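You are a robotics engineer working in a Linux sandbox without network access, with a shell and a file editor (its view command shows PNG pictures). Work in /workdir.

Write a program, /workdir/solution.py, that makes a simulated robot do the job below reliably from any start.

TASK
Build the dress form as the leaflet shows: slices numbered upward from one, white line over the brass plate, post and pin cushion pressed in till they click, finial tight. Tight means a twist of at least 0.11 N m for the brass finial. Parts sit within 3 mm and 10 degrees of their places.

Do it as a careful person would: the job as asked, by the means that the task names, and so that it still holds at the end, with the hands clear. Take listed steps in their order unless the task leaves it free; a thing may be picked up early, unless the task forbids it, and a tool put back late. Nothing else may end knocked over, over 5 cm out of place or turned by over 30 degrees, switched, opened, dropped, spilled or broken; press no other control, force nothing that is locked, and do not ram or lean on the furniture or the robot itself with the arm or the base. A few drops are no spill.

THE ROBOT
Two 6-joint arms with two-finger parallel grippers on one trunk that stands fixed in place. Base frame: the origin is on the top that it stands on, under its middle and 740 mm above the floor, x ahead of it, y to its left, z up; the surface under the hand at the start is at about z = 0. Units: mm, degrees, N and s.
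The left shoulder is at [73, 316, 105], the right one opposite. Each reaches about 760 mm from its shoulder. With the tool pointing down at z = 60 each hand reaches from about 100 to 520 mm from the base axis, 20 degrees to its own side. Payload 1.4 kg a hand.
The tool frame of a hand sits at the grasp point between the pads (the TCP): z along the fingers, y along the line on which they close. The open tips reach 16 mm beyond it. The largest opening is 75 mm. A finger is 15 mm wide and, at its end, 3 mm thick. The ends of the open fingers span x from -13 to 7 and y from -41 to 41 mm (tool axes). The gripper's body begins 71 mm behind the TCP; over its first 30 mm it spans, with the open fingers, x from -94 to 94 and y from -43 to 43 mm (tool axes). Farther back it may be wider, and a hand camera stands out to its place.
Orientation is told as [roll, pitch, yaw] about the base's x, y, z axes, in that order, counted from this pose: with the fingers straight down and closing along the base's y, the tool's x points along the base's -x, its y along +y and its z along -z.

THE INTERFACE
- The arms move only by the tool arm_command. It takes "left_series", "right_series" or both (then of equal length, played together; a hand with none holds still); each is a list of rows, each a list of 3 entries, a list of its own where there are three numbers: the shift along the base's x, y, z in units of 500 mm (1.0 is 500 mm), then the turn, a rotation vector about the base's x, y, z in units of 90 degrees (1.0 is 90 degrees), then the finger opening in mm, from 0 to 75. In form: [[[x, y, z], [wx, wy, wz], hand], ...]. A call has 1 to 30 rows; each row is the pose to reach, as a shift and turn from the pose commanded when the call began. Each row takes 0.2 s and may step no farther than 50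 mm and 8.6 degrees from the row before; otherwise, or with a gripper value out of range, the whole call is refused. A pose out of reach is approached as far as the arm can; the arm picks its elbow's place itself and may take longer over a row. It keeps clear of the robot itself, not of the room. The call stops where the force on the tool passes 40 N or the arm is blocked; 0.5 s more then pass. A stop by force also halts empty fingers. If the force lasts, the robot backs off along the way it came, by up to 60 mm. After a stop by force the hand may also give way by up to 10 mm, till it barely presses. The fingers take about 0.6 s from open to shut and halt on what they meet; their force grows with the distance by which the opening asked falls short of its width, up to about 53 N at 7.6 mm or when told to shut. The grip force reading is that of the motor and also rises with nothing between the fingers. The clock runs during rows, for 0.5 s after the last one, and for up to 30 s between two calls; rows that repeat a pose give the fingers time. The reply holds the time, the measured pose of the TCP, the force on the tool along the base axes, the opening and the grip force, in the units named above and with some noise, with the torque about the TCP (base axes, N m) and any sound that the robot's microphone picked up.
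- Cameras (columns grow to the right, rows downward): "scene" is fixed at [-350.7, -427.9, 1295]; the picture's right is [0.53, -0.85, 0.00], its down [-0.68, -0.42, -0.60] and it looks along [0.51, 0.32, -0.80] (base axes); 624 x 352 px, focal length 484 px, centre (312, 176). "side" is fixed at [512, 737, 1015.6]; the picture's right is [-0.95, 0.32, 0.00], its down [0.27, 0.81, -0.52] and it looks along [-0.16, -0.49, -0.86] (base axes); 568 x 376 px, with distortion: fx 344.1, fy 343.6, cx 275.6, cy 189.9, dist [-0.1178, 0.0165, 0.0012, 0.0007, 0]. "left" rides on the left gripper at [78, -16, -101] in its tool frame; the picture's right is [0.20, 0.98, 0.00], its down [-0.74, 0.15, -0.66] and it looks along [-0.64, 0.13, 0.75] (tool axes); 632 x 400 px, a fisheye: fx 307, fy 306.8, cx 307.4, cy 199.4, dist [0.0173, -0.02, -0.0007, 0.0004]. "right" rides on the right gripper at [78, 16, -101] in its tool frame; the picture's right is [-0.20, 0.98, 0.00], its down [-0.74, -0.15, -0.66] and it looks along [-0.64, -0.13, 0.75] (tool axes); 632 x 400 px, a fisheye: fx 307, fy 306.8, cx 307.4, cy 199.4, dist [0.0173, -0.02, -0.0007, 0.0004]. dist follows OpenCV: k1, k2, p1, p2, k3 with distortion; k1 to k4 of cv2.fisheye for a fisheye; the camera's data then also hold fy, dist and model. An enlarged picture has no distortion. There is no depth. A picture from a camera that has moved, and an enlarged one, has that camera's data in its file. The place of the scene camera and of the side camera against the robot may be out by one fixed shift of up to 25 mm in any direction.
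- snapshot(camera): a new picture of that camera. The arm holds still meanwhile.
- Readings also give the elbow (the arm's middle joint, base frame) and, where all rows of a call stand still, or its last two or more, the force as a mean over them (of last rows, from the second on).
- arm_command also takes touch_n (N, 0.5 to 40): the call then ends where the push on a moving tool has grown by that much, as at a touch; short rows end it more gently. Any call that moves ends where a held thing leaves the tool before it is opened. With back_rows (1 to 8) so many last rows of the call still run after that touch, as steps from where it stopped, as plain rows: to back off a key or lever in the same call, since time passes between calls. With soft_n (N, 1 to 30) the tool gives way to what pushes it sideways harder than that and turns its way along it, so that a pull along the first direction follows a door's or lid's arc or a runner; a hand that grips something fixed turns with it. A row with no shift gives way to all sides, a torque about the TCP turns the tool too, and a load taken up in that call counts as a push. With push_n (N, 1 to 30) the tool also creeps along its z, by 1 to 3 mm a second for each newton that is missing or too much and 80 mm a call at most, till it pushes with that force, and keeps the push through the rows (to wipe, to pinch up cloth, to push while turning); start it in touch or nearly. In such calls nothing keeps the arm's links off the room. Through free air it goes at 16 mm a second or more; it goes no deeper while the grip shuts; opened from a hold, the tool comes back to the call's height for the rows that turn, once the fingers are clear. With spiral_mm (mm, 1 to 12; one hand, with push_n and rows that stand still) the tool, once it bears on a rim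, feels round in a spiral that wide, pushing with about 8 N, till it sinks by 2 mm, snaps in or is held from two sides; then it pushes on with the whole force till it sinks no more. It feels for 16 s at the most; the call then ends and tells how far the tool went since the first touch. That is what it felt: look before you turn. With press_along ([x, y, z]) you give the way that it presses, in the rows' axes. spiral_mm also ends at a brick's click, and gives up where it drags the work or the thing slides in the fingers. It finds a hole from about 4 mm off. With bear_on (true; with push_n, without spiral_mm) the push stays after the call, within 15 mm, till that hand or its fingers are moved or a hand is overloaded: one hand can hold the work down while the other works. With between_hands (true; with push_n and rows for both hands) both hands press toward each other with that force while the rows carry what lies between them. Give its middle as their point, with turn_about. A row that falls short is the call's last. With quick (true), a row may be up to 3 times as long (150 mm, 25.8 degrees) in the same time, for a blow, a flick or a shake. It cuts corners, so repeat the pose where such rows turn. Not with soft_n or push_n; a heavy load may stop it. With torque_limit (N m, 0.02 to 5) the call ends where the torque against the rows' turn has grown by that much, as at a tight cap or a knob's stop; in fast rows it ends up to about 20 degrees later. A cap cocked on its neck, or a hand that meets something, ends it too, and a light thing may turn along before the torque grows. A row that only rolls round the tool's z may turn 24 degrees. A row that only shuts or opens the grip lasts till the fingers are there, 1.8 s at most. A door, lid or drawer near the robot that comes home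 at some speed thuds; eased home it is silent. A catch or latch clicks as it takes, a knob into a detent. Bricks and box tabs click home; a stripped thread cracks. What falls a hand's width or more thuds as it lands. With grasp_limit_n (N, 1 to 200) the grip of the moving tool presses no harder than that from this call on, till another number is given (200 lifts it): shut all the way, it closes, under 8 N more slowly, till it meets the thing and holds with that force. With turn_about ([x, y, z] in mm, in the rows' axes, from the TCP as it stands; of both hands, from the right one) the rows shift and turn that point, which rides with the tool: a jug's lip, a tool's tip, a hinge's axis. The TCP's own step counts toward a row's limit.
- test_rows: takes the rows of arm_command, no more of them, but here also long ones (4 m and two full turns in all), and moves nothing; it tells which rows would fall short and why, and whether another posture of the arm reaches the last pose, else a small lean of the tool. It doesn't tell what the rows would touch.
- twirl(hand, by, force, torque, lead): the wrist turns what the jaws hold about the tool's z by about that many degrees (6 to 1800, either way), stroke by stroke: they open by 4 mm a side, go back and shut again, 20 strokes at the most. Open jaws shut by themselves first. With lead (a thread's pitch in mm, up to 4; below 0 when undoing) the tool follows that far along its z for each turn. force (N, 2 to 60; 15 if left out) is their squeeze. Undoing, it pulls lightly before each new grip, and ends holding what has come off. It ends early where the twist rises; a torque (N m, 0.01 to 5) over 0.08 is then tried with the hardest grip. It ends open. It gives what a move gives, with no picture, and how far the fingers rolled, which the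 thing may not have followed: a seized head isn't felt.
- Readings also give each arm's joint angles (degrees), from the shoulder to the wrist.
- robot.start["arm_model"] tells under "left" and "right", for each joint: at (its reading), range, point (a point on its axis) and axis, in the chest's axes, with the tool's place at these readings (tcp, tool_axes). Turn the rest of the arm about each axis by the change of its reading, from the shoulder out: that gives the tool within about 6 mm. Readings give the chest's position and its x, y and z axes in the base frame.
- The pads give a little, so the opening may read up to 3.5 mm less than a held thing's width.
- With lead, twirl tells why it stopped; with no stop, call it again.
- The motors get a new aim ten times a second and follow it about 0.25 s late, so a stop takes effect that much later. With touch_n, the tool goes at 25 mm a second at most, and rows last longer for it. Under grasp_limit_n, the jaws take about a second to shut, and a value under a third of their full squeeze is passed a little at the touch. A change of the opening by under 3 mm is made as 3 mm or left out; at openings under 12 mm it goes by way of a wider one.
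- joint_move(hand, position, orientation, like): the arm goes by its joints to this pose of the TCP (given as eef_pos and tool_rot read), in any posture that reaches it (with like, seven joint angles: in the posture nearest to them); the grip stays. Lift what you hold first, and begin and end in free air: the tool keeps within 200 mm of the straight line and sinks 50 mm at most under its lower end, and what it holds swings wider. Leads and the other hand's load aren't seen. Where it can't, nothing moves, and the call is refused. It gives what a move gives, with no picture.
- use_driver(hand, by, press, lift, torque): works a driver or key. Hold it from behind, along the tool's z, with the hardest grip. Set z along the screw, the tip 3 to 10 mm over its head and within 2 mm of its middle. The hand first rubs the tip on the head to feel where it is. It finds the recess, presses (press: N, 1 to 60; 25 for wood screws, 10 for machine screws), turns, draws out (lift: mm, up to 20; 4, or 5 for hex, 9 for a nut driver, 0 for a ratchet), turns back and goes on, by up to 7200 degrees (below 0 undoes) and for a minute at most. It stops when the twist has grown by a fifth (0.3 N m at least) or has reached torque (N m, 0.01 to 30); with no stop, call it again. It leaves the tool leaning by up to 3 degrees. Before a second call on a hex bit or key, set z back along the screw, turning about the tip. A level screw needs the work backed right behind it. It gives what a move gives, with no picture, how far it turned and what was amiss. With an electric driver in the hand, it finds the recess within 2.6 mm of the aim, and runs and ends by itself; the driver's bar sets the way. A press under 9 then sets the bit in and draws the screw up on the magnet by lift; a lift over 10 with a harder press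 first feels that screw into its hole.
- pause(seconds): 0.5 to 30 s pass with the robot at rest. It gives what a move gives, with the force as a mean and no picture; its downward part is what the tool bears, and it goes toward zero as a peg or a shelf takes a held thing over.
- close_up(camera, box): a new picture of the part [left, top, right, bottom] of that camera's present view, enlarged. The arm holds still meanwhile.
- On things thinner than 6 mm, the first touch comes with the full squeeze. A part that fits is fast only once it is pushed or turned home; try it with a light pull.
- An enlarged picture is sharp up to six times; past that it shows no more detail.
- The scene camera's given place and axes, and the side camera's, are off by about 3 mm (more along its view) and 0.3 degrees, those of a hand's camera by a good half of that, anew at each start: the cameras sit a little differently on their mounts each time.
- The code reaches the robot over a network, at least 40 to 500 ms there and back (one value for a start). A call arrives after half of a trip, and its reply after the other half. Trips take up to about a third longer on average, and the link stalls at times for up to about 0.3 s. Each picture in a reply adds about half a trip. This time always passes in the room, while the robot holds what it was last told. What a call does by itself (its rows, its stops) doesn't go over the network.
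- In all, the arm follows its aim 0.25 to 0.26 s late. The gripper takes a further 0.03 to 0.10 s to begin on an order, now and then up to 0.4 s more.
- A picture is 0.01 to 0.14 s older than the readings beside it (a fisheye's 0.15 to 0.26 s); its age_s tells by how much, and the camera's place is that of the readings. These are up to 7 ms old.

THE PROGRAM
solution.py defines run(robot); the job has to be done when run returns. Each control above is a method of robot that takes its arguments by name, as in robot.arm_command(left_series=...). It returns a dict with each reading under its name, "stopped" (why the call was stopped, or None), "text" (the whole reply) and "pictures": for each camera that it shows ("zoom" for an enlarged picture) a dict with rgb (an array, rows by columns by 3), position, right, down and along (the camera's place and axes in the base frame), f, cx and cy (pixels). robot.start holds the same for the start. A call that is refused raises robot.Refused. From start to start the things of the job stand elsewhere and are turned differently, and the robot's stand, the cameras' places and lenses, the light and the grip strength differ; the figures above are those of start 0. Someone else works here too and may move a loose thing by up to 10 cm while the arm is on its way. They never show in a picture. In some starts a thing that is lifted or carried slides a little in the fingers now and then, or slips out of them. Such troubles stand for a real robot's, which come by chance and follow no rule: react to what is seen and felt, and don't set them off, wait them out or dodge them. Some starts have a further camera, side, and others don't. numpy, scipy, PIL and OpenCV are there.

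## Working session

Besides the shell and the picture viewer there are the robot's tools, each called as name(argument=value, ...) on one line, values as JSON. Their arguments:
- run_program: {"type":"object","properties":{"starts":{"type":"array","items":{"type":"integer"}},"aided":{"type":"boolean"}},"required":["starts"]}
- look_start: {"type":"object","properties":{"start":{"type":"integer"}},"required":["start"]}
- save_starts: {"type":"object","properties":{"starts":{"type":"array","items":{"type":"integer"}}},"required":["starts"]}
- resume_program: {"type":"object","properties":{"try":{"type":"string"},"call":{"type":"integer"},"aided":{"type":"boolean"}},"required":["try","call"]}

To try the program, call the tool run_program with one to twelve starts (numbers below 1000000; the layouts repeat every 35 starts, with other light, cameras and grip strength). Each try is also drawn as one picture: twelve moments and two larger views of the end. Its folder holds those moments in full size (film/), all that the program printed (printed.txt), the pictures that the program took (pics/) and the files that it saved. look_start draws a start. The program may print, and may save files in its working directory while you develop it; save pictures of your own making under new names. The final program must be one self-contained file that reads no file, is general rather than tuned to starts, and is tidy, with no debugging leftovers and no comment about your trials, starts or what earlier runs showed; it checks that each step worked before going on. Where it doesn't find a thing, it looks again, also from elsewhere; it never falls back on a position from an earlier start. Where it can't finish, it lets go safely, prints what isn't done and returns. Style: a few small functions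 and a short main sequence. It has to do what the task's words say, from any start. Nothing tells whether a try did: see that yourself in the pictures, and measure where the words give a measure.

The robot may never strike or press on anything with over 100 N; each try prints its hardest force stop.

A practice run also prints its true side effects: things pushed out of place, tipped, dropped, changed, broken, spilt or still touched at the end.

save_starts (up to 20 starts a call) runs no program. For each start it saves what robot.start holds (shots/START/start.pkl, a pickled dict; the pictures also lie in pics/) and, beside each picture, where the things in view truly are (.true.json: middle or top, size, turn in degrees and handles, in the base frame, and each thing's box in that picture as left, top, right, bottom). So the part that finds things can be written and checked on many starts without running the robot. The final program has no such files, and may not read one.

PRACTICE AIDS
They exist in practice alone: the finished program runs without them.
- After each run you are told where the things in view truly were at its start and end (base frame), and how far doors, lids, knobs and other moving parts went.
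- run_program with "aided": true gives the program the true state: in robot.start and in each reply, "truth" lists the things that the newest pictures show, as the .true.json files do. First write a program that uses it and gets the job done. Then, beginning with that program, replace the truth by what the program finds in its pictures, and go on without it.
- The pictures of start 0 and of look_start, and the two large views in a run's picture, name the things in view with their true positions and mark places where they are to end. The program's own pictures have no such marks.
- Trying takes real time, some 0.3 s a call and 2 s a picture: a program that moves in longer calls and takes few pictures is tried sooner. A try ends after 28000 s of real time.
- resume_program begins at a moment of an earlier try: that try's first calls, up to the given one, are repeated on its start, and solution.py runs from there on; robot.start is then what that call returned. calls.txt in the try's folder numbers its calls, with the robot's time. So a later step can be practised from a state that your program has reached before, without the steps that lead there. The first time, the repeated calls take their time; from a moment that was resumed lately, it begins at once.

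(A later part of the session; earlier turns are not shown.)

```bash
cd /workdir && cat src/h_table.py src/h_ufind.py
```

```text
# ---------------------------------------------------------------- mapping the table

def tones(colours):
    """Brightness, redness and yellowness of logarithmic colours."""
    red, green, blue = np.moveaxis(colours, -1, 0)
    return np.stack([0.6 * green, red - green, green - blue], -1)


def overhead(pictures, places):
    """Tones at places: the median of the pictures that see them best; nan where none does."""
    if len(places) > 80:
        return np.concatenate([overhead(pictures, half) for half in np.array_split(places, 2)])
    layers, merits = [], []
    for picture in pictures:
        pixels, away = picture.project(places), picture.eye - places
        layers.append(picture.colours(pixels, cv2.GaussianBlur(picture.rgb, None, 0.6)))
        merits.append((picture.shows(pixels) * away[..., 2] / norm(away) ** 2).astype(np.float32))
    best = np.argsort(merits, 0)[-5:]
    hidden = np.take_along_axis(np.array(merits), best, 0) <= 0
    layers = np.ma.array(np.take_along_axis(np.array(layers), best[..., None], 0), mask=np.stack([hidden] * 3, -1))
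    return tones(np.log(np.ma.median(layers, 0).filled(np.nan) + 25))


def inside(points, xs, ys):
    return (points[..., 0] > xs[0]) & (points[..., 0] < xs[1]) & (points[..., 1] > ys[0]) & (points[..., 1] < ys[1])


def pattern_places(images, places, pattern, turns, count, allowed=True):
    """Level poses at which a pattern of weighted rectangles (weight, xs, ys) answers images of places best."""
    cell = norm(places[0][1, 0] - places[0][0, 0])
    reach = int(max(np.hypot(np.abs(xs).max(), np.abs(ys).max()) for _, xs, ys in pattern) / cell)
    grid = np.moveaxis(np.indices((2 * reach + 1,) * 2) - reach, 0, -1) * cell
    masks = [[weight * inside(grid @ rot(UP * turn)[:2, :2], xs, ys) for weight, xs, ys in pattern] for turn in turns]
    kernels = [sum(mask / np.count_nonzero(mask) for mask in group) for group in masks]
    images = [np.nan_to_num(image, nan=np.nanmedian(image)).astype(np.float32) for image in images]
    best, which = 0, 0
    for index, (image, kernel) in enumerate(itertools.product(images, kernels)):
        answer = cv2.filter2D(image, -1, kernel) * allowed
        best, which = np.maximum(best, answer), np.where(answer > best, index, which)
    layer, turn = np.divmod(which, len(turns))
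    peaks = sorted(map(tuple, np.argwhere((best == ndimage.maximum_filter(best, reach)) & (best > 0))), key=lambda peak: -best[peak])
    return [flat(places[layer[peak]][peak], turns[turn[peak]]) for peak in peaks[:count]]


def best_views(pictures, point, count):
    away = np.array([picture.eye for picture in pictures]) - point
    merit = [picture.shows(picture.project(point)) for picture in pictures] * away[:, 2] / norm(away) ** 2
    return [pictures[i] for i in np.argsort(-merit)[:count] if merit[i] > 0]


def find_boards(pictures):
    """Poses of the two boards; they are redder than what is around them."""
    places = np.dstack([Ground.PLACES, np.full(Ground.SHAPE, BOARD)])[::2, ::2]
    board, (x, y) = tray(), BOARD_SIZE / 2
    pattern = [(1, (-x, x), (-y, y)), (-1, (-x - 30, x + 30), (-y - 30, y + 30))]
    fits = []
    for pose in pattern_places([overhead(pictures, places)[..., 1].clip(-0.15, 0.2)], [places], pattern, range(-44, 46, 2), 4):
        views = best_views(pictures, pose[:3, 3], 12)
        fit = locate(Guess(board, shifted(pose, -BOARD * UP), views, (3, 3, 6, 1, 1, 1)), step=2.5)
        fits.append(locate(Guess(board, fit.pose, views, (2, 2, 2, 1, 1, 1))))
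    fits = sorted(fits, key=lambda fit: -fit.score)
    trace("boards", [round(fit.score, 2) for fit in fits])
    if len(fits) < 2 or fits[1].score < 0.24:
        raise Failed("the boards are not seen")
    return np.array([fit.pose for fit in fits[:2]])


def level(bench, pictures, points):
    """Moves the frame so that a nearly level plane through some points comes to z = 0. Returns that move."""
    x, y, z = np.linalg.lstsq(points * [1, 1, 0] + UP, points[:, 2], rcond=None)[0]
    move = frame(rot(np.degrees([-y, x, 0]))) @ frame(at=-z * UP)
    for arm in bench.arms:
        arm.stand = move @ arm.stand
    for thing in [*pictures, *(thing for thing in [bench.base, *bench.parts] if thing.pose is not None)]:
        thing.pose = move @ thing.pose
    return move


def leaflet_heights(pictures, points):
    """Heights of the leaflet: the leaning plane with most of the high landmarks, as wide as it is bright."""
    high = points[points[:, 2] > 50]
    if len(high) < 20:
        raise Failed("the leaflet is not seen")
    triples = high[np.random.default_rng(0).integers(len(high), size=(300, 3))]
    normals = unit(np.cross(triples[:, 1] - triples[:, 0], triples[:, 2] - triples[:, 0]))
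    near = np.abs(high @ normals.T - np.sum(normals * triples[:, 0], 1)) < 4 * norm(normals) - 1e-3
    sheet = high[near[:, near.sum(0).argmax()]]
    centre, normal = sheet.mean(0), np.linalg.svd(sheet - sheet.mean(0), full_matrices=False)[2][2]
    across = unit(np.cross(normal, UP))
    upward, steps = np.cross(across, normal), np.mean(np.percentile(sheet @ across, [1, 99])) + np.arange(-45, 46 + LEAFLET) - LEAFLET / 2
    strip = centre + (steps - centre @ across)[:, None, None] * across + (np.arange(10, 50, 3) - centre[2])[:, None] * upward / upward[2]
    rises = np.nan_to_num(ndimage.gaussian_filter1d(overhead(pictures, strip)[..., 0], 2, 0, 1)).mean(1)
    middle = steps[np.argmax(rises[:-LEAFLET] - rises[LEAFLET:])] + LEAFLET / 2
    trace("leaflet", np.round([len(sheet), middle - steps.mean(), np.max(rises[:-LEAFLET] - rises[LEAFLET:]) * 100]))
    heights = centre @ normal / normal[2] - Ground.PLACES @ normal[:2] / normal[2]
    return np.clip(heights, 0, 275) * (np.abs(Ground.PLACES @ across[:2] - middle) < LEAFLET / 2 + 2)


def map_table(bench, pictures, points):
    """Levels the frame on the table and maps the boards, the leaflet, the cloths and the walls."""
    boards = find_boards(pictures)
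    move = level(bench, pictures, apply(boards, tray().solid[::2]).reshape(-1, 3))
    boards, bench.floor = [flat(pose[:3, 3] * [1, 1, 0], heading(pose[:3, 0])) for pose in move @ boards], Ground()
    for pose in boards:
        bench.floor = bench.floor.with_solid(apply(pose, tray().solid))
    image, wood = overhead(pictures, bench.floor.surface[::2, ::2]).repeat(2, 0).repeat(2, 1), bench.floor.heights > 0
    bench.centre, bench.wood = np.mean(boards, 0)[:3, 3], np.nanmedian(image[wood], 0)
    mat = np.nanmedian(image[(bench.floor.grown(60).heights > 0) & ~wood, 1])
    redness = (image[..., 1] - mat) / (bench.wood[1] - mat)
    regions, _ = ndimage.label(Ground(redness < 0.25).opened(16).heights + bench.floor.grown(130).heights)
    local = apply(inv(boards[0]), bench.floor.surface)
    (_, right), (back, left) = np.percentile(local[regions == regions[wood][0], :2], [0.02, 99.98], 0)
    feet = apply(inv(boards[0]), [arm.foot for arm in bench.arms])[:, 1]
    walls = ~inside(local, (-np.inf, back - 12), (min(right + 12, feet.min() - 115), max(left - 12, feet.max() + 115)))
    cloths = Ground((redness > 0.5) & (bench.floor.grown(12).heights == 0)).opened(36).grown(10).heights
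    leaflet = Ground(leaflet_heights(pictures, apply(move, points)))
    bench.sheet = leaflet.surface[(leaflet.heights > 25) & (leaflet.heights < 275)][::13]
    bench.fixed = Ground(np.max([900 * walls, 45 * cloths, leaflet.heights], 0))


# ---------------------------------------------------------------- finding the kit

def isolation(image, radius, but):
    """How much each cell differs from those at a radius from it, in all but so many of twelve directions."""
    centre = cv2.GaussianBlur(image, None, radius / 5 / Ground.CELL)
    around = np.rint(toward(np.arange(0.0, 360, 30))[:, :2] * radius / Ground.CELL).astype(int)
    return np.nan_to_num(np.sort([norm(centre - np.roll(centre, offset, (0, 1))) for offset in around], 0)[but])


def grounded(part, pose, floor):
    """A pose raised or lowered till the part touches the floor."""
    points = apply(pose, part.solid)
    return shifted(pose, UP * np.max(floor.at(points) - points[:, 2]))


def postures(part, middle, floor, rest, yaws):
    """Ways in which a part may rest with its middle over a point; on a step in the floor it may also lean."""
    around = toward(np.arange(0.0, 360, 15))
    uphill = floor.at(middle + np.array([0.5, 1])[:, None, None] * part.radius * around).sum(0) @ around
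    leans = np.arange(0, np.degrees(np.arctan2(BOARD, 0.6 * part.radius)), 8) if norm(uphill) > 1 else [0]
    turns = [rot(angle * unit(np.cross(uphill, UP))) @ rot(UP * yaw) @ rot([0, rest, 0]) for angle in leans for yaw in yaws]
    poses = [grounded(part, frame(turn, middle) @ frame(at=-UP * part.height / 2), floor) for turn in turns]
    return poses + [shifted(pose, -BOARD * UP) for pose in poses[:len(yaws)] if len(leans) > 1]


def print_match(part, pose, pictures):
    """How well a slice's number matches what the pictures show in the place of its label."""
    middle, half = label_of(part.number)
    dots = np.pad(np.unpackbits(np.frombuffer(bytes.fromhex(NUMERALS[part.number - 1]), np.uint8)).reshape(16, 16), 1)
    grid = middle + np.pad(np.moveaxis(np.indices((24, 24)), 0, -1) - 11.5, ((0, 0), (0, 0), (0, 1))) * half / 10
    matches = []
    for picture in pictures:
        grain = norm(apply(pose, middle) - picture.eye) / picture.focal[0]
        seen = picture.colours(picture.project(apply(pose, grid))).mean(2)
        ink = cv2.GaussianBlur(dots.astype(np.float32), None, 0.3 + 0.7 * grain)
        matches.append(cv2.matchTemplate(seen, -ink, cv2.TM_CCOEFF_NORMED).max())
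    return float(np.mean(matches))


def unlike(bench, part, tone):
    """How far a tone is from a part's own; about 1 is usual."""
    return norm((tone - bench.wood - part.tint) / (np.array([0.22, 0.12, 0.17]) + 0.15 * np.abs(part.tint)))


def merit(bench, part, fit, pictures):
    """How plainly a fit shows that very part, by its edges and its blank underside, its number or its colour."""
    if part.number and lean(fit.pose) > 90:
        face = apply(fit.pose, np.multiply.outer([0.5, 0.65, 0.8], part.solid * [1, 1, 0]).reshape(-1, 3))
        shades = [picture.colours(picture.project(face), picture.smoothed(1))[:, 2].std() for picture in pictures]
        return fit.score - 2 * max(0, min(shades) - 0.1)
    if part.number:
        return fit.score + print_match(part, fit.pose, pictures) - 0.75
    if part.tint is None:
        return fit.score
    points = apply(fit.pose, 0.8 * part.solid + 0.1 * part.height * UP)
    tone = np.median([tones(picture.colours(picture.project(points), picture.smoothed(1))) for picture in pictures], (0, 1))
    return fit.score - 0.15 * max(0, unlike(bench, part, tone) - 1.2) - 0.06 * (45 < lean(fit.pose) < 135)


class Search:
    """Looks for things around a point, in pictures taken from several sides."""

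    ENOUGH = 0.42

    def __init__(self, bench, pictures, centre, reach):
        hiding = [bench.sheet] + [part.points for part in bench.parts if part.mounted]
        self.bench, self.pictures = bench, [picture.without(hiding) for picture in pictures]
        self.found = {part: 1.0 for part in bench.parts if part.pose is not None}
        (top, bottom), (left, right) = Ground.cells(centre + np.outer([-1, 1], [reach, reach, 0]))
        area = Ground().surface[max(top, 40):min(bottom, 430), left:right]
        self.places, self.open = [area + height * UP for height in (12, 20, 29)], bench.stand().at(area) < 1
        self.barred = bench.stand().grown(7)
        self.layers = [overhead(self.pictures, places) for places in self.places]
        self.brightness = [np.nan_to_num(layer[..., 0], nan=bench.wood[0]) for layer in self.layers]

    def fit(self, thing, poses, spread, count=4):
        """The best fit of a thing near any of some poses: its merit, the thing and its pose."""
        middles = [flat(apply(pose, UP * thing.height / 2), heading(pose[:3, 2])) for pose in poses]
        views = best_views(self.pictures, middles[0][:3, 3], count)
        if len(views) < 2:
            return -1.0, thing, poses[0]
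        guesses = [Guess(thing, pose, views, spread, middle) for pose, middle in zip(poses, middles)]
        fit = locate(*guesses, tries=2 + len(poses) // 12, step=1.5)
        return merit(self.bench, thing, fit, views), thing, fit.pose

    def pattern(self, images, pattern, turns, count):
        return pattern_places(images, self.places, pattern, turns, count, self.open)

    def taken(self, point):
        """Tells if what shows at a point is a fixed thing, the brass plate or a part that is known."""
        base = self.bench.base.pose
        if self.barred.at(point) > 0 or base is not None and inside(apply(inv(base), point), (-60, -24), (-37, 37)):
            return True
        return any(norm((part.points - point)[:, :2]).min() < 6 or norm((part.middle - point)[:2]) < 0.55 * part.radius
                   for part in self.found if part.radius < 60)

    def accept(self, fits):
        """Gives things their poses, the plainest first and one to a place."""
        for value, thing, pose in sorted(fits, key=lambda fit: -fit[0]):
            middle = apply(pose, UP * thing.height / 2)
            if value > 0.2 and thing not in self.found and (thing.radius > 60 or not self.taken(middle)):
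                if value > self.ENOUGH + 0.04 * sum(norm(middle - place) < 15 for place in thing.missed):
                    thing.pose, self.found[thing] = pose, value
                else:
                    thing.hints.append((value, middle * [1, 1, 0], min(thing.radius + 45, 150)))

    def base(self):
        brass = self.pattern([self.layers[0][..., 2]], [(1, (-9, 9), (-28, 28)), (-1, (-18, 18), (-37, 37))], range(0, 180, 4), 4)
        poses = [pose @ flat((0, 0, PLATE - pose[2, 3]), turn) @ flat((42, 0, 0)) for pose in brass for turn in (0, 180)]
        return [self.fit(self.bench.base, [pose], (3, 3, 1, 0.2, 0.2, 3), 6) for pose in poses]

    def post(self):
        post, floor, fits = self.bench.post, self.bench.footing(), []
        for places, image in zip(self.places, self.brightness):
            bar = [(1, (-125, 125), (-4, 4)), (-1, (-125, 125), (-14, 14))]
            for middle in pattern_places([ndimage.white_tophat(image, 9).clip(0, 0.2)], [places], bar, range(0, 180, 2), 2, self.open):
                poses = [middle @ frame(rot(UP * turn) @ rot([0, 90, 0]), -5 * UP) @ frame(at=-UP * 126) for turn in (0, 180)]
                fits += [self.fit(post, [pose], (5, 2.5, 1.5, 1, 1, 1), 6) for pose in poses]
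        return fits

    def slices(self, parts):
        marks = [(-1, (-5, 5), (-5, 5)), (0.7, (7, 18), (-2.5, 2.5)), (0.7, (-8, 8), (-25, -12)), (-0.4, (-16, 16), (-12, 14))]
        images = [(image - ndimage.median_filter(image, 15)).clip(-0.2, 0.2) for image in self.brightness[:2]]
        floor, fits = self.bench.footing(), []
        for pose in self.pattern(images, marks, range(0, 360, 10), 22):
            value, _, pose = self.fit(MARKS, postures(MARKS, pose[:3, 3], floor, 0, [heading(pose[:3, 0])]), (3, 3, 3, 3, 3, 5))
            if value > 0.25:
                views = best_views(self.pictures, pose[:3, 3], 3)
                for part in sorted(parts, key=lambda part: -print_match(part, pose, views))[:3]:
                    fits.append(self.fit(part, [pose], (1, 1, 1.5, 3, 3, 3)))
        return fits

    def spots(self):
        """Places where something stands out from the floor, with its tone there; the plainest first."""
        spots = []
        for places, layer in zip(self.places, self.layers):
            strength = np.maximum(isolation(layer, 11, 1), isolation(layer, 28, 1)) * self.open
            peaks = (strength == ndimage.maximum_filter(strength, 13)) & (strength > 0.15)
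            spots += zip(strength[peaks], places[peaks], cv2.medianBlur(cv2.medianBlur(layer, 5), 5)[peaks])
        return [spot[1:] for spot in sorted(spots, key=lambda spot: -spot[0])]

    def anywhere(self, part, spots, rests):
        """Fits of a part, resting in any of some ways, at the spots that may be it."""
        floor, tried, fits = self.bench.footing(), [], []
        for point, tone in spots:
            fresh = not self.taken(point) and all(norm(point - other) > 10 for other in tried)
            if len(tried) < 20 and fresh and (part.number or unlike(self.bench, part, tone * [0, 1, 1] + (self.bench.wood + part.tint) * [1, 0, 0]) < 1.8):
                tried.append(point)
                for rest in rests:
                    yaws = range(0, 360, 15) if part.number or rest % 180 else [0]
                    fits.append(self.fit(part, postures(part, point, floor, rest, yaws), (7, 7, 1, 3, 3, 4 if len(yaws) > 1 else 0.1), 3))
        return fits

    def take_stock(self):
        """Finds what it can of the things whose poses are unknown."""
        parts = [part for part in self.bench.parts if part.pose is None]
        if self.bench.base.pose is None:
            self.accept(self.base())
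        if self.bench.post in parts:
            self.accept(self.post())
        if any(part.number for part in parts):
            self.accept(self.slices([part for part in parts if part.number]))
        spots = self.spots()
        self.accept([fit for part in parts if part.tint for fit in self.anywhere(part, spots, [0])])
        for part in parts:
            if self.found.get(part, 0) < self.ENOUGH + 0.1 and (part.number and part not in self.found or len(part.rests) > 1):
                known = [(self.found.pop(part), part, part.pose)] if part in self.found else []
                self.accept(known + self.anywhere(part, spots, part.rests[1:] or [0, 180][:1 + bool(part.tried)]))
```

```bash
cd /workdir && cat src/i_handle.py
```

```text
# ---------------------------------------------------------------- taking and leaving things

def pinch(point, azimuth, tilt, depth):
    """The hand's pose that has a point between its pads, with the fingertips at most so far below it."""
    sine, cosine = np.sin(np.radians(tilt)), max(0.1, np.cos(np.radians(tilt)))
    toward_edge = np.clip(tilt / 8, -4, 4) if depth < 8 else 0
    beyond = np.clip((depth - (7 - abs(toward_edge)) * abs(sine)) / cosine, 2, 10)
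    return tool(point + 0.3 * toward_edge * toward(azimuth), azimuth, tilt) @ frame(at=(-toward_edge, 0, beyond - 16))


def hole_pinch(part, azimuth, tilt, side):
    """The hand's pose that has one fingertip's corner in a slice's hole and the other one outside its wall."""
    outward = toward(azimuth + 90 * side)
    bottom, top = (np.max(outline @ outward) for outline in np.split(part.solid, 2))
    ahead, down, _ = HOLE * toward(2 * tilt)
    corner = outward * (HOLE + top + (bottom - top) * down / SLICE) / 2 - ahead * toward(azimuth) + UP * (SLICE - down)
    return tool(corner, azimuth, tilt) @ frame(at=(-7, 0, -16))


def hover(hand, by=60.0):
    """The hand's pose drawn up and back from a grasp."""
    return shifted(hand, by * unit(UP - hand[..., :3, 2]))


def taper(part, outward):
    """By what angle a slice's wall leans inward on the side that faces a direction."""
    bottom, top = (np.max(outward @ outline.T, -1) for outline in np.split(part.solid, 2))
    return np.degrees(np.arctan2(bottom - top, SLICE))


def wedge(part, grasp):
    """The angle by which a pinch on a slice has to rely on friction."""
    closing = grasp[..., :3, 1]
    outward = closing * np.sign(-inv(grasp)[..., 1, 3:])
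    angle = np.where(by_hole(part, grasp), taper(part, outward), taper(part, closing) + taper(part, -closing)) / 2
    return angle * np.sign(-grasp[..., 2, 2])


def slice_grasps(part, azimuths):
    middle = (part.solid.min(0) + part.solid.max(0)) / 2 * [1, 0, 0]
    outer = itertools.product([middle + UP * (part.waist + up) for up in (0, 3)], azimuths, range(-40, 55, 5))
    inner = itertools.product(azimuths, range(25, 55, 5), (1, -1))
    found = np.array([pinch(*way, part.depth) for way in outer] + [hole_pinch(part, *way) for way in inner])
    return found[(width(part, found) < 67) & (wedge(part, found) < np.where(by_hole(part, found), 10, 14))]


def grasps(part):
    """Poses of the hand on a part, in the part's frame."""
    if part.name == "post":
        ways = itertools.product(np.outer(range(110, 171, 15), UP), range(0, 360, 90), [*range(-100, -40, 5), *range(60, 105, 5)])
        return np.array([tool(*way) for way in ways]) @ frame(at=-12 * UP)
    if part.number:
        flip, found = frame(rot([180, 0, 0]), UP * SLICE), slice_grasps(part, range(0, 360, 90))
        overturned = replace(part, solid=apply(flip, part.solid[::-1]))
        return found if lean(part.pose) < 90 else np.concatenate([found, flip @ slice_grasps(overturned, (90, 270))])
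    tilts = range(-30, 55, 5) if lean(part.pose) < 45 else range(-180, 180, 10)
    ways = itertools.product([UP * (part.waist + up) for up in (0, 2)], range(0, 360, 15), tilts)
    return np.array([pinch(*way, part.depth) for way in ways])


def by_hole(part, grasp):
    return (np.abs(apply(inv(grasp), UP[None] * SLICE)[..., 0, 1]) > 8.5) & bool(part.number)


def width(part, grasp):
    beside = np.abs(apply(inv(grasp), UP[None] * SLICE)[..., 0, 1])
    return np.where(by_hole(part, grasp), 2 * (beside - HOLE), np.ptp(apply(inv(grasp), part.solid)[..., 1], axis=-1))


def opening(part, grasp):
    return float(min(75, np.max(width(part, grasp) + np.where(by_hole(part, grasp), 7, 12))))


def strain(arm, poses, beyond=9):
    """Grows as poses come near the ends of the arm's joints."""
    return np.nan_to_num((np.clip(1 - leeway(arm.joints_for(poses)) / 15, 0, 1) ** 2).sum(-1), nan=beyond)


def grasp_costs(room, part, hands, choices):
    """How awkward it is to take or leave a part with each of these poses of the hand; inf where it is barred."""
    margin = np.full(len(hands), -1.0)
    widths = np.round(width(part, choices))
    for size in np.unique(widths):
        same = widths == size
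        margin[same] = room.margin(hands[same], opening(part, choices[same]))
        for by in (20, 60):
            same &= margin > 0
            if same.any():
                margin[same] = np.minimum(margin[same], room.margin(hover(hands[same], by), opening(part, choices[same])))
    askew = np.abs(hands[:, 2, 1])
    return np.where(margin > 0, 8 / np.maximum(margin, 1) + strain(room.arm, hands) + strain(room.arm, hover(hands, 70)).clip(0, 2) + 3 * askew ** 2, np.inf)


def preference(part, choices, tilt):
    """Dislike of grasps for leaning otherwise than wished and for pinching a part away from its waist."""
    leaning = np.degrees(np.arctan2(-choices[:, 2, 0], -choices[:, 2, 2]))
    if part.name == "post":
        return np.abs(choices[:, 2, 3] + 12 * choices[:, 2, 2] - part.waist) / 20 + np.abs(np.abs(leaning) - 65) / 20
    shallow = apply(choices, [(7, 0, 16), (-7, 0, 16)])[..., 2].min(1) - part.waist + part.depth
    cost = np.abs(leaning - tilt) / 15 + np.clip(shallow, 0, 3) * (part.depth < 8) + 0.7 * (width(part, choices) > 59)
    if part.number:
        cost = np.where(by_hole(part, choices), 3 + np.abs(leaning - 42) / 10, cost) + np.maximum(wedge(part, choices), 0) ** 2 / 20
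    return cost


def worn(part, choices):
    """Dislike of grasps that are like those that have already failed."""
    return sum(0.7 * (apart(choices, grasp)[1] < 12) for grasp in part.tried)


def look_at(bench, arm, part):
    """Measures a part that lies on the table before the hand."""
    picture, was = arm.close_up(part.middle, part.radius + 12), part.pose
    if part is bench.post:
        guess = Guess(part, was, [picture], (2, 4, 0.6, 0.5, 0.5, 1), flat(part.middle, heading(was[:3, 2])))
    else:
        guess = Guess(part, was, [picture], (5, 5, 1.5, 2, 2, 5 if part.number or lean(was) > 45 else 0.1))
    fit = locate(guess)
    value = merit(bench, part, fit, [picture])
    trace("look", picture, part=part.name, pose=fit.pose, score=value, was=was)
    if value < (0.7 if part.number else 0.45):
        part.miss()
        raise Failed(f"the {part.name} is not where it was")
    part.pose = fit.pose


def approach(arm, hand, hole):
    """Takes the open fingers from above to a grasp. Tells if they got there."""
    if hole:
        for _ in range(3):
            arm.settle(shifted(hand, 9 * UP))
            arm.line(shifted(hand, -2 * UP), step=3, rest=1)
            if abs((inv(hand) @ arm.pose)[1, 3]) < 1.8:
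                break
    else:
        arm.settle(hover(hand, 20))
        arm.line(hand, step=6, rest=1)
        if apart(arm.pose, hand)[0] < 7:
            arm.settle(hand, within=1, tries=2)
    trace("at", arm, off=(inv(hand) @ arm.pose)[:3, 3])
    return apart(arm.pose, hand)[0] < 4.5


def reach_for(bench, arm, part, grasp, gap):
    """Brings the hand over a part and looks at it from close by. Returns the hand's pose on the part."""
    part.tried.append(grasp)
    arm.grip(gap)
    bench.move(arm, hover(part.pose @ grasp), 110)
    arm.settle(hover(part.pose @ grasp), within=2)
    look_at(bench, arm, part)
    return part.pose @ grasp


def take(bench, arm, part, grasp):
    """Grasps a part and lifts it."""
    hand = reach_for(bench, arm, part, grasp, opening(part, grasp))
    force = 200 if part in (bench.cushion, bench.post, bench.finial) else 20 if by_hole(part, grasp) else 30
    if not (approach(arm, hand, by_hole(part, grasp)) and -6 < arm.grip(0, force) - width(part, grasp) < 3):
        arm.grip(opening(part, grasp))
        arm.line(hover(hand), rest=1)
        raise Failed(f"the fingers missed the {part.name}")
    trace("gripped", arm, want=width(part, grasp))
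    arm.load, arm.held = part, inv(arm.pose) @ part.pose
    arm.held[1, 3] = inv(grasp)[1, 3]
    arm.line(hover(hand), rest=1)
    check_held(arm)


def held_guess(arm, pictures):
    """How the load is thought to be held; a single picture tells little about how far off a plain part is."""
    farther = 2.5 if arm.load.number or len(pictures) > 1 else 0.4
    spread = (2.5, 0.7, farther, 1.5, 3, 1.5) if arm.load.name != "post" else (4, 0.5, 4, 0.7, 2, 0.7)
    return Guess(arm.load, arm.pose @ arm.held, pictures, spread, arm.pose @ frame(rot([0, -35, 0]), UP * 10))


def check_held(arm, picture=None):
    """Measures how the hand holds its load."""
    part, hand = arm.load, arm.pose
    picture = picture or arm.close_up(hand[:3, 3], min(part.radius + 8, 60))
    sideways, most = ((0, 10, -10), 40) if part.number else ((0,), 80)
    turns, guess = itertools.product(sideways, range(-most, most + 1, 10), sideways), held_guess(arm, [picture])
    fit = locate_widely(guess, turns, (5, 2, min(5, 2 * guess.spread[2]), 5, 5, 5), 0.45 if part.name == "post" else 0.75)
    trace("held", picture, part=part.name, pose=fit.pose, score=fit.score, was=hand @ arm.held)
    if fit.score < 0.42:
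        raise Failed(f"the {part.name} is not in the fingers as it should be")
    arm.held = inv(hand) @ fit.pose


def release(arm):
    """Opens the fingers and draws the hand back from what it held."""
    part, hand = arm.load, arm.pose
    part.pose, arm.load = hand @ arm.held, None
    arm.grip(opening(part, inv(arm.held)))
    arm.reckon()
    arm.line(hover(hand), step=10, rest=1)


def put(bench, arm, pose):
    """Sets the load down on the table."""
    part = arm.load
    bench.move(arm, hover(pose @ inv(arm.held)), 110)
    with contextlib.suppress(Failed):
        check_held(arm)
    hand = pose @ inv(arm.held)
    arm.settle(hover(hand, 15), within=1.5)
    arm.line(shifted(hand, -1.5 * UP), step=4, rest=1)
    trace("put", arm, off=(inv(hand) @ arm.pose)[:3, 3])
    release(arm)
    part.pose = pose
    if part.number and 45 < lean(pose) < 135:
        part.lose()
    else:
        with contextlib.suppress(Failed):
            look_at(bench, arm, part)
    seek(bench, part)


def put_back(bench, arm):
    """Sets the load down where it came from; if it has turned in the fingers, as nearly level as the hand can."""
    part, room = arm.load, bench.room(arm, arm.load, alone=True)
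    poses = turned(part.pose, np.outer(sorted(range(-90, 91, 5), key=abs), (part.pose @ inv(arm.held))[:3, 1]), part.middle)
    poses = shifted(poses, UP * (part.points[:, 2].min() - apply(poses, part.solid)[..., 2:].min(1)))
    hands = poses @ inv(arm.held)
    put(bench, arm, poses[np.argmax(room.margin([hands, hover(hands)], opening(part, inv(arm.held))).min(0) > 0)])


def stances(part):
    """Ways to leave a part: turn, height over the floor and dislike. An overturned slice is left to topple right side up."""
    if lean(part.pose) < 45:
        return [((0, 0, 0), 0, 0)]
    if part.number:
        return [((side * angle, 0, 0), 12, (angle - 60) / 3) for angle in (60, 65, 70, 75) for side in (1, -1)] + [((180, 0, 0), 0, 20)]
    return [((0, rest, 0), 0, 8 * bool(rest)) for rest in part.rests[:2]]


def berths(bench, part):
    """Poses in which a part may be left on a level, free place, and how much each one's place and stance are disliked."""
    floor, centre = bench.floor, bench.base.pose[:3, 3]
    steps = cv2.morphologyEx(floor.heights, cv2.MORPH_GRADIENT, np.ones((3, 3))) > 2
    level, room = Ground.distances(steps), Ground.distances(bench.things(part).with_solid(oval(1, SWEEP) + centre).heights > 0)
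    spots, found = floor.surface[105::10, ::10].reshape(-1, 3), []
    spots = spots[(room.at(spots) > 20) & (norm(spots - bench.builder.foot) < 620)]
    for (turn, height, dislike), yaw in itertools.product(stances(part), range(0, 360, 20)):
        stance = grounded(part, frame(rot(UP * yaw) @ rot(turn)) @ frame(at=-UP * part.height / 2), Ground())
        points = spots[:, None] + apply(stance, part.solid)
        around = room.at(points).min(1)
        good = (level.at(points).min(1) > 6) & (around > 12)
        found.append((shifted(stance, spots[good] + height * UP), 40 / np.minimum(around[good], 80), np.full(good.sum(), dislike)))
    poses, places, dislike = map(np.concatenate, zip(*found))
    places += np.abs(norm(poses[:, :3, 3] - bench.builder.foot) - 340) / 150 + norm(poses[:, :3, 3] - part.middle) / 600
    return poses, places + bench.rng.uniform(0, 0.5, len(poses)), dislike


def easiest(arm, floor, poses, choices, costs):
    """For each pose of a part, the grasp that suits the arm best on a bare floor: its cost and its index."""
    if len(poses) > 500:
        return map(np.concatenate, zip(*(easiest(arm, floor, half, choices, costs) for half in np.array_split(poses, 2))))
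    hands = poses[:, None] @ choices
    corners = np.reshape(arm.hand_solids(30)[-5:], (-1, 3))
    lowest = (hands[..., 2, :3] @ corners.T).min(-1) + hands[..., 2, 3]
    fits = (lowest > floor.at(poses[:, None, :3, 3])) & (np.abs(hands[..., 2, 1]) < 0.2)
    total = np.full(fits.shape, np.inf)
    total[fits] = strain(arm, hands[fits], np.inf)
    return (total + costs).min(1), (total + costs).argmin(1)


def picks(bench, arm, part, built=False):
    """The easiest grasps by which an arm can take a part, and their costs."""
    choices, room = grasps(part), bench.room(arm, part, alone=True, built=built)
    costs = grasp_costs(room, part, part.pose @ choices, choices) + preference(part, choices, 15) + worn(part, choices)
    best = np.argsort(costs)[:min(40, np.isfinite(costs).sum())]
    return choices[best], costs[best]


def restage(bench, part, wanted, wishes, built=False):
    """Moves a part to where the building arm can take it by a wanted grasp, or at least toward there."""
    builder, plans, few = bench.builder, [], np.argsort(wishes + bench.rng.uniform(0, 1, len(wishes)))[:100]
    wanted, wishes = wanted[few], wishes[few]
    poses, places, dislike = berths(bench, part)
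    dislike = dislike + places
    for arm in bench.arms:
        choices, costs = picks(bench, arm, part, built=False)
        if not len(choices):
            continue
        spins = flat(np.zeros(3), np.add.outer([90, 270], -heading(choices[:, :3, 1])).reshape(-1, 1) * (not part.number))
        choices, costs = np.concatenate([choices] * 2), np.tile(costs, 2)
        near = np.argsort(places + np.clip(norm(poses[:, :3, 3] - arm.foot) - 520, 0, None) / 20)[:3000]
        leave, way = easiest(arm, bench.floor, poses[near], spins @ choices, costs)
        after, aim = easiest(builder, bench.floor, poses[near], wanted, wishes)
        best = np.argsort(dislike[near] + leave + np.minimum(after, 30))[:300]
        ends, way, aim = poses[near[best]] @ spins[way[best]], way[best], aim[best]
        after = wishes[aim] + grasp_costs(bench.room(builder, part, alone=True, built=built), part, poses[near[best]] @ wanted[aim], wanted[aim])
        total = dislike[near[best]] + costs[way] + np.minimum(after, 30)
        total += grasp_costs(bench.room(arm, part, alone=True), part, ends @ choices[way], choices[way])
        plans.append((total.min(), arm, choices[way[total.argmin()]], ends[total.argmin()]))
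    cost, arm, grasp, pose = min(plans, key=lambda plan: plan[0], default=[np.inf] * 4)
    if np.isinf(cost):
        return haul(bench, part)
    trace("restage", arm, part=part.name, to=pose[:3, 3], cost=cost, lean=[lean(part.pose), lean(pose)], tilt=[180 - lean(part.pose @ grasp), 180 - lean(pose @ grasp)])
    take(bench, arm, part, grasp)
    put(bench, arm, pose)
    part.tried.pop()


def hooks(part, radial):
    """Poses of the shut fingertips in the hole of an upright part, and their costs."""
    azimuth, tilt, spin = np.array(list(itertools.product(radial + np.arange(-90, 91, 10), range(30, 63, 4), (-55, -30, 0, 30, 55)))).T[..., None]
    hands = tool(apply(part.pose, UP * part.height) - 3 * UP, azimuth, tilt, spin) @ frame(at=(-7, 0, -16))
    return hands, (tilt / 10 + np.abs(spin) / 40).ravel()


def nips(part, radial):
    """Pinches that reach far, as the hand is rolled to keep its camera off the table, and their costs."""
    hands, costs, bottom = [], [], np.array([*part.middle[:2], part.points[:, 2].min()])
    for azimuth, tilt, roll in itertools.product(radial + np.arange(-60, 61, 5), range(40, 67, 2), range(-30, 31, 6)):
        point = bottom + UP * (8 + part.solid[:, 0].max() * abs(np.sin(np.radians(roll))))
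        hands.append(turned(pinch(point, azimuth, tilt, 7), roll * toward(azimuth), point))
        costs.append(tilt / 20 + (roll / 10) ** 2)
    return np.array(hands), np.array(costs)


def haul_plans(bench, arm, part, hooked):
    """Ways to bring a part into the open, dragged by its hole or carried just over the table: cost, arm, grasp and shift."""
    (hands, costs), room = (hooks if hooked else nips)(part, heading(part.middle - arm.foot)), bench.room(arm, part, alone=True)
    choices = inv(part.pose) @ hands
    gap, lift = (0, 0) if hooked else (np.median(width(part, choices)) + 5, 15)
    margin = room.margin([hands, hover(hands, 20), hover(hands)], gap, -0.6).min(0)
    costs += 8 / margin + 2 * strain(arm, hands, 2) + worn(part, choices)
    shifts = np.concatenate([length * toward(np.arange(0.0, 360, 10)) for length in (40, 70, 100, 140)])
    track = part.points + shifts[:, None, None] * np.linspace(0, 1, 12)[:, None, None]
    floor, around = bench.footing().at(track), Ground.distances(bench.things(part).heights > 0).at(track).min(2)
    gains = np.abs(norm(part.middle + shifts - arm.foot) - 380) / 15 + 40 / (5 + around[:, -1]) + np.ptp(floor[:, -1], axis=1) / 4
    passable = (np.diff(floor.mean(2)).max(1) < 0.3 + lift) & (around.min(1) >= np.minimum(around[:, 0], 6))
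    shifts[:, 2], plans = np.minimum(floor[:, -1].max(1) - floor[:, 0].max(1), lift), []
    for i in sorted(np.flatnonzero(margin > 0), key=lambda i: costs[i])[:40]:
        astray = hooked * np.abs(wrap(heading(-shifts) - heading(hands[i, :3, 2]))) / 90
        for k in sorted(np.flatnonzero(passable & (astray < 1)), key=lambda k: gains[k] + 3 * astray[k] ** 2)[:6]:
            way = shifted(hands[i], np.outer(np.linspace(0.2, 1, 7), shifts[k]))
            if room.margin([*shifted(way, lift * UP), way[-1], hover(way[-1])], gap, -0.9).min() > 0:
                plans.append((costs[i] + gains[k] + 3 * astray[k] ** 2, arm, choices[i], shifts[k]))
    return plans


def haul(bench, part):
    """Brings a part that cannot be grasped well as it lies to a better place."""
    hooked = lean(part.pose) < 45 and part not in (bench.cushion, bench.finial)
    plans = [plan for arm in bench.arms for plan in haul_plans(bench, arm, part, hooked)]
    if not plans:
        part.miss()
        raise Failed(f"no way to grasp the {part.name}")
    cost, arm, grasp, shift = min(plans, key=lambda plan: plan[0])
    trace("restage", arm, part=part.name + " dragged", to=shift, cost=cost, tilt=lean(part.pose @ grasp @ np.diag([1, -1, -1, 1])), askew=100 * (part.pose @ grasp)[2, 1])
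    gap, lift = (0, -6) if hooked else (width(part, grasp) + 6, 18)
    hand = reach_for(bench, arm, part, grasp, gap)
    arm.settle(shifted(hand, 12 * UP), within=1)
    arm.line(hand, step=4, rest=1)
    arm.grip(0, 15)
    trace("hooked", arm, off=(arm.pose - hand)[:3, 3])
    for by in (lift * UP + 8 * unit(shift) * (not hooked), shift + lift * UP, shift + 2 * UP):
        arm.line(shifted(hand, by), step=5, rest=1)
    trace("dragged", arm, off=(arm.pose - hand)[:3, 3])
    arm.grip(gap)
    arm.follow([shifted(hand, shift + 15 * UP), hover(shifted(hand, shift))], rest=1)
    part.lose(part.middle + shift * 0.7)
    seek(bench, part)
```

```bash
cd /workdir && cat src/h_view.py src/k_main.py
```

```text
# ---------------------------------------------------------------- looking

def viewpoint(bench, arm, points, dislike):
    """Brings an arm's camera to where it sees some points; dislike rates the way from their middle to the eye."""
    point, body = np.mean(points, 0), bench.other(arm).points
    ways = np.array(list(itertools.product(range(0, 360, 12), range(-10, 51, 10), (170, 220, 280, 350, 430), (22, 38, 52))), float)
    ahead = arm.mount()[:3, 3] + ways[:, 2:3] * rot(-ways[:, 3:] * [0, 1, 0])[..., 2]
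    poses = frame(rot(ways[:, :1] * UP) @ rot(-ways[:, 1:2] * [0, 1, 0]) @ DOWN, point) @ frame(at=-ahead)
    poses = np.concatenate([arm.pose[None], poses[np.isfinite(arm.joints_for(poses)[:, 0])]])
    cameras = poses @ arm.mount()
    sights, distances = unit(cameras[:, :3, 3] - point), norm(cameras[:, :3, 3] - point)
    lines = point + (cameras[:, None, :3, 3] - point) * np.linspace(0.1, 1, 30)[:, None]
    hidden = (bench.stand().at(lines) > lines[..., 2] + 8).any(1) | (unit(body[norm(body - point) > 60][::3] - point) @ sights.T > np.cos(0.2)).any(0)
    unseen = 1 - arm.fisheye.shows(arm.fisheye.pixels(apply(inv(cameras), np.array(points)))).mean(1)
    costs = dislike(sights, distances) + 5 * hidden + 10 * unseen + strain(arm, poses) + 0.6 * (np.arange(len(poses)) > 0)
    room = Room(arm, Ground(bench.footing().heights + 45), bench.things().with_points(body, 25))
    for best in np.array_split(np.argsort(costs), 10):
        best = best[room.margin(poses[best], 75.0) >= 14]
        if len(best):
            arm.grip(75) if arm.gap < 75 else None
            return bench.move(arm, poses[best[0]]) if best[0] else None
    raise Failed(f"no place for the {arm.name} camera")


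def around(point, radius):
    """A point and six others beside, over and under it."""
    return point + radius * np.concatenate([np.zeros((1, 3)), np.eye(3), -np.eye(3)])


def free_arm(bench, point):
    """The arm nearest to a point, with the other one out of its way."""
    arm = bench.nearest(point)
    bench.park(bench.other(arm))
    return arm


def look_around(bench, point, reach):
    """Searches the table around a point in enlarged pictures from four sides."""
    arm, pictures = free_arm(bench, point), []

    def dislike(sights, distances):
        alike = sum(np.exp(-norm(sights - unit(picture.eye - point)) / 0.3) for picture in pictures)
        return np.abs(distances - 330) / 100 + 4 * (1 - sights[:, 2]) + 5 * alike

    for _ in range(4):
        viewpoint(bench, arm, around(point, reach / 2) * [1, 1, 0], dislike)
        pictures.append(arm.close_up(point + 10 * UP, reach))
        pictures[-1].play = 2.0
        trace("around", pictures[-1], part="base", at=point)
    search = Search(bench, pictures, point, reach)
    known = set(search.found)
    search.take_stock()
    trace("found", point.round(), **{part.name: (round(value, 2), part.middle.round()) for part, value in search.found.items() if part not in known})


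def seek(bench, thing):
    """Finds a thing whose pose is unknown: where it may be, and else all over the table."""
    start, visited = thing.hints[0][1] if thing.hints else bench.centre, []
    tiles = [bench.centre + (x, y, 0) for x in (-230, -30, 170) for y in range(-500, 501, 200)]
    thing.hints += [(0.27 - norm(tile - start) / 20000, tile, 150) for tile in tiles]
    while thing.pose is None and thing.hints and len(visited) < 40:
        _, point, reach = thing.hints.pop(np.argmax([hint[0] for hint in thing.hints]))
        if all(norm(point - other) > reach / 3 or far > reach for other, far in visited):
            visited.append((point, reach))
            look_around(bench, point, reach)
    if thing.pose is None:
        raise Missing(f"the {thing.name} is nowhere to be seen")
    thing.hints = []


def examine_post(bench):
    """Measures the lying post by its two ends; where it lies high, it has two rests under it."""
    post = bench.post
    arm, ends = free_arm(bench, post.middle), apply(post.pose, np.outer([5, POST - 5], UP))
    viewpoint(bench, arm, np.concatenate([around(end, 25) for end in ends]), lambda sights, distances: distances / 200 + 4 * (1 - sights[:, 2]))
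    pictures, middle = [arm.close_up(end, 50) for end in ends], flat(post.middle, heading(post.pose[:3, 2]))
    both_ways = [turned(post.pose, UP * turn, apply(post.pose, UP * SHOULDER_AT / 2)) for turn in (0, 180)]
    fits = [locate(Guess(post, pose, pictures, (12, 3, 3, 1, 1, 1), middle)) for pose in both_ways]
    tip = Thing("tip", post.shape[post.shape[:, 2] > SHOULDER_AT + 3], post.solid)
    scores = [locate(Guess(tip, fit.pose, pictures, (1, 1, 1, 0.1, 0.1, 0.1), frame(at=apply(fit.pose, UP * POST)))).score for fit in fits]
    fit = fits[np.argmax(scores)]
    trace("ends", pictures[0], part="post", pose=fit.pose, score=fit.score, was=post.pose, side=pictures[1])
    trace("tip", np.round(np.multiply(scores, 100)))
    if fit.score < 0.42 or np.ptp(scores) < 0.1:
        post.miss()
        raise Failed("the post is not where it was")
    post.pose = fit.pose
    for place in apply(post.pose, np.outer([50, 208], UP)):
        if place[2] - bench.floor.at(place) > 12:
            rest = box((-7, 7), (-14, 14), (-6, -5)).reshape(-1, 3)
            bench.fixed = bench.fixed.with_solid(apply(flat(place, heading(post.pose[:3, 2])), rest))


def tour(bench, views, middle=None):
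    """Pictures from those views that have room and, if its middle is known, are over the work."""
    pictures = []
    for arm in bench.arms:
        for pose in view_poses(arm, views):
            if bench.room(arm, alone=True).margin(pose, arm.gap) > 0 and (middle is None or abs(pose[1, 3] - middle) < 520):
                bench.move(arm, pose)
                pictures.append(arm.snapshot())
        bench.park(arm)
    return pictures


def survey(bench):
    """Calibrates the arms, maps the table and finds the kit."""
    pictures = bench.pictures = bench.pictures + tour(bench, INNER_VIEWS + bench.rng.normal(0, 3 * bool(bench.pictures), (1, 6)))
    points = calibrate(bench.arms, pictures)
    leaflet = points[(points[:, 2] > 50) & (points[:, 0] > 480)]
    pictures += tour(bench, OUTER_VIEWS, np.median(leaflet[:, 1]) if len(leaflet) else 0)
    map_table(bench, pictures, calibrate(bench.arms, pictures))
    search = Search(bench, pictures, bench.centre, 560)
    search.take_stock()
    trace("stock", np.median(leaflet[:, 1]), **{thing.name: (round(value, 2), thing.middle.round(), round(lean(thing.pose))) for thing, value in search.found.items()})
    lying = [apply(part.pose, np.zeros(3)) for part in search.found if part.number and lean(part.pose) < 4]
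    if len(lying) > 6:
        residue = np.array(lying) - bench.floor.at(np.array(lying))[:, None] * UP
        trace("residue", residue[:, 2].round(1))
        level(bench, pictures, residue[np.abs(residue[:, 2] - np.median(residue[:, 2])) < 4])


# ---------------------------------------------------------------- the main sequence

def mount(bench, part):
    steps = {bench.cushion: mount_cushion, bench.post: mount_post, bench.finial: mount_finial}
    steps.get(part, mount_on_post)(bench, part)
    part.mounted, part.pose = True, bench.base.pose @ part.seat


def locate_all(bench):
    """Takes a closer look for whatever the survey did not show."""
    for thing in (bench.base, *bench.parts):
        seek(bench, thing)
    examine_post(bench)


def free_hands(bench):
    """Puts back what the hands still hold."""
    for arm in bench.arms:
        arm.reckon()
        if arm.gap == 0:
            with contextlib.suppress(Failed):
                arm.line(shifted(arm.pose, 30 * UP), step=6, rest=1)
        if arm.load:
            put_back(bench, arm)


def persist(bench, step, *args, attempts=7):
    """Does a step; where it goes wrong, frees the hands, looks at the base and tries again."""
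    for attempt in range(attempts):
        try:
            if attempt:
                free_hands(bench)
            if attempt and step is not survey:
                check_base(bench)
            return step(bench, *args)
        except (Failed, bench.arms[0].robot.Refused) as failure:
            print("Trying again:", failure)
            trace("FAILED", failure)
    raise Missing(f"it went wrong {attempts} times")


def leave(bench):
    """Takes both hands, empty, away from the work."""
    with contextlib.suppress(Failed):
        free_hands(bench)
    for arm in bench.arms:
        with contextlib.suppress(Failed):
            bench.park(arm)


def run(robot):
    bench = Bench(robot)
    try:
        persist(bench, survey)
        persist(bench, locate_all)
        persist(bench, clear_way)
        persist(bench, turn_base)
        for part in bench.parts:
            persist(bench, mount, part)
        print("The dress form is built.")
    except Missing as reason:
        print(f"Giving up, as {reason}. Not mounted:", ", ".join(part.name for part in bench.parts if not part.mounted))
    leave(bench)
```

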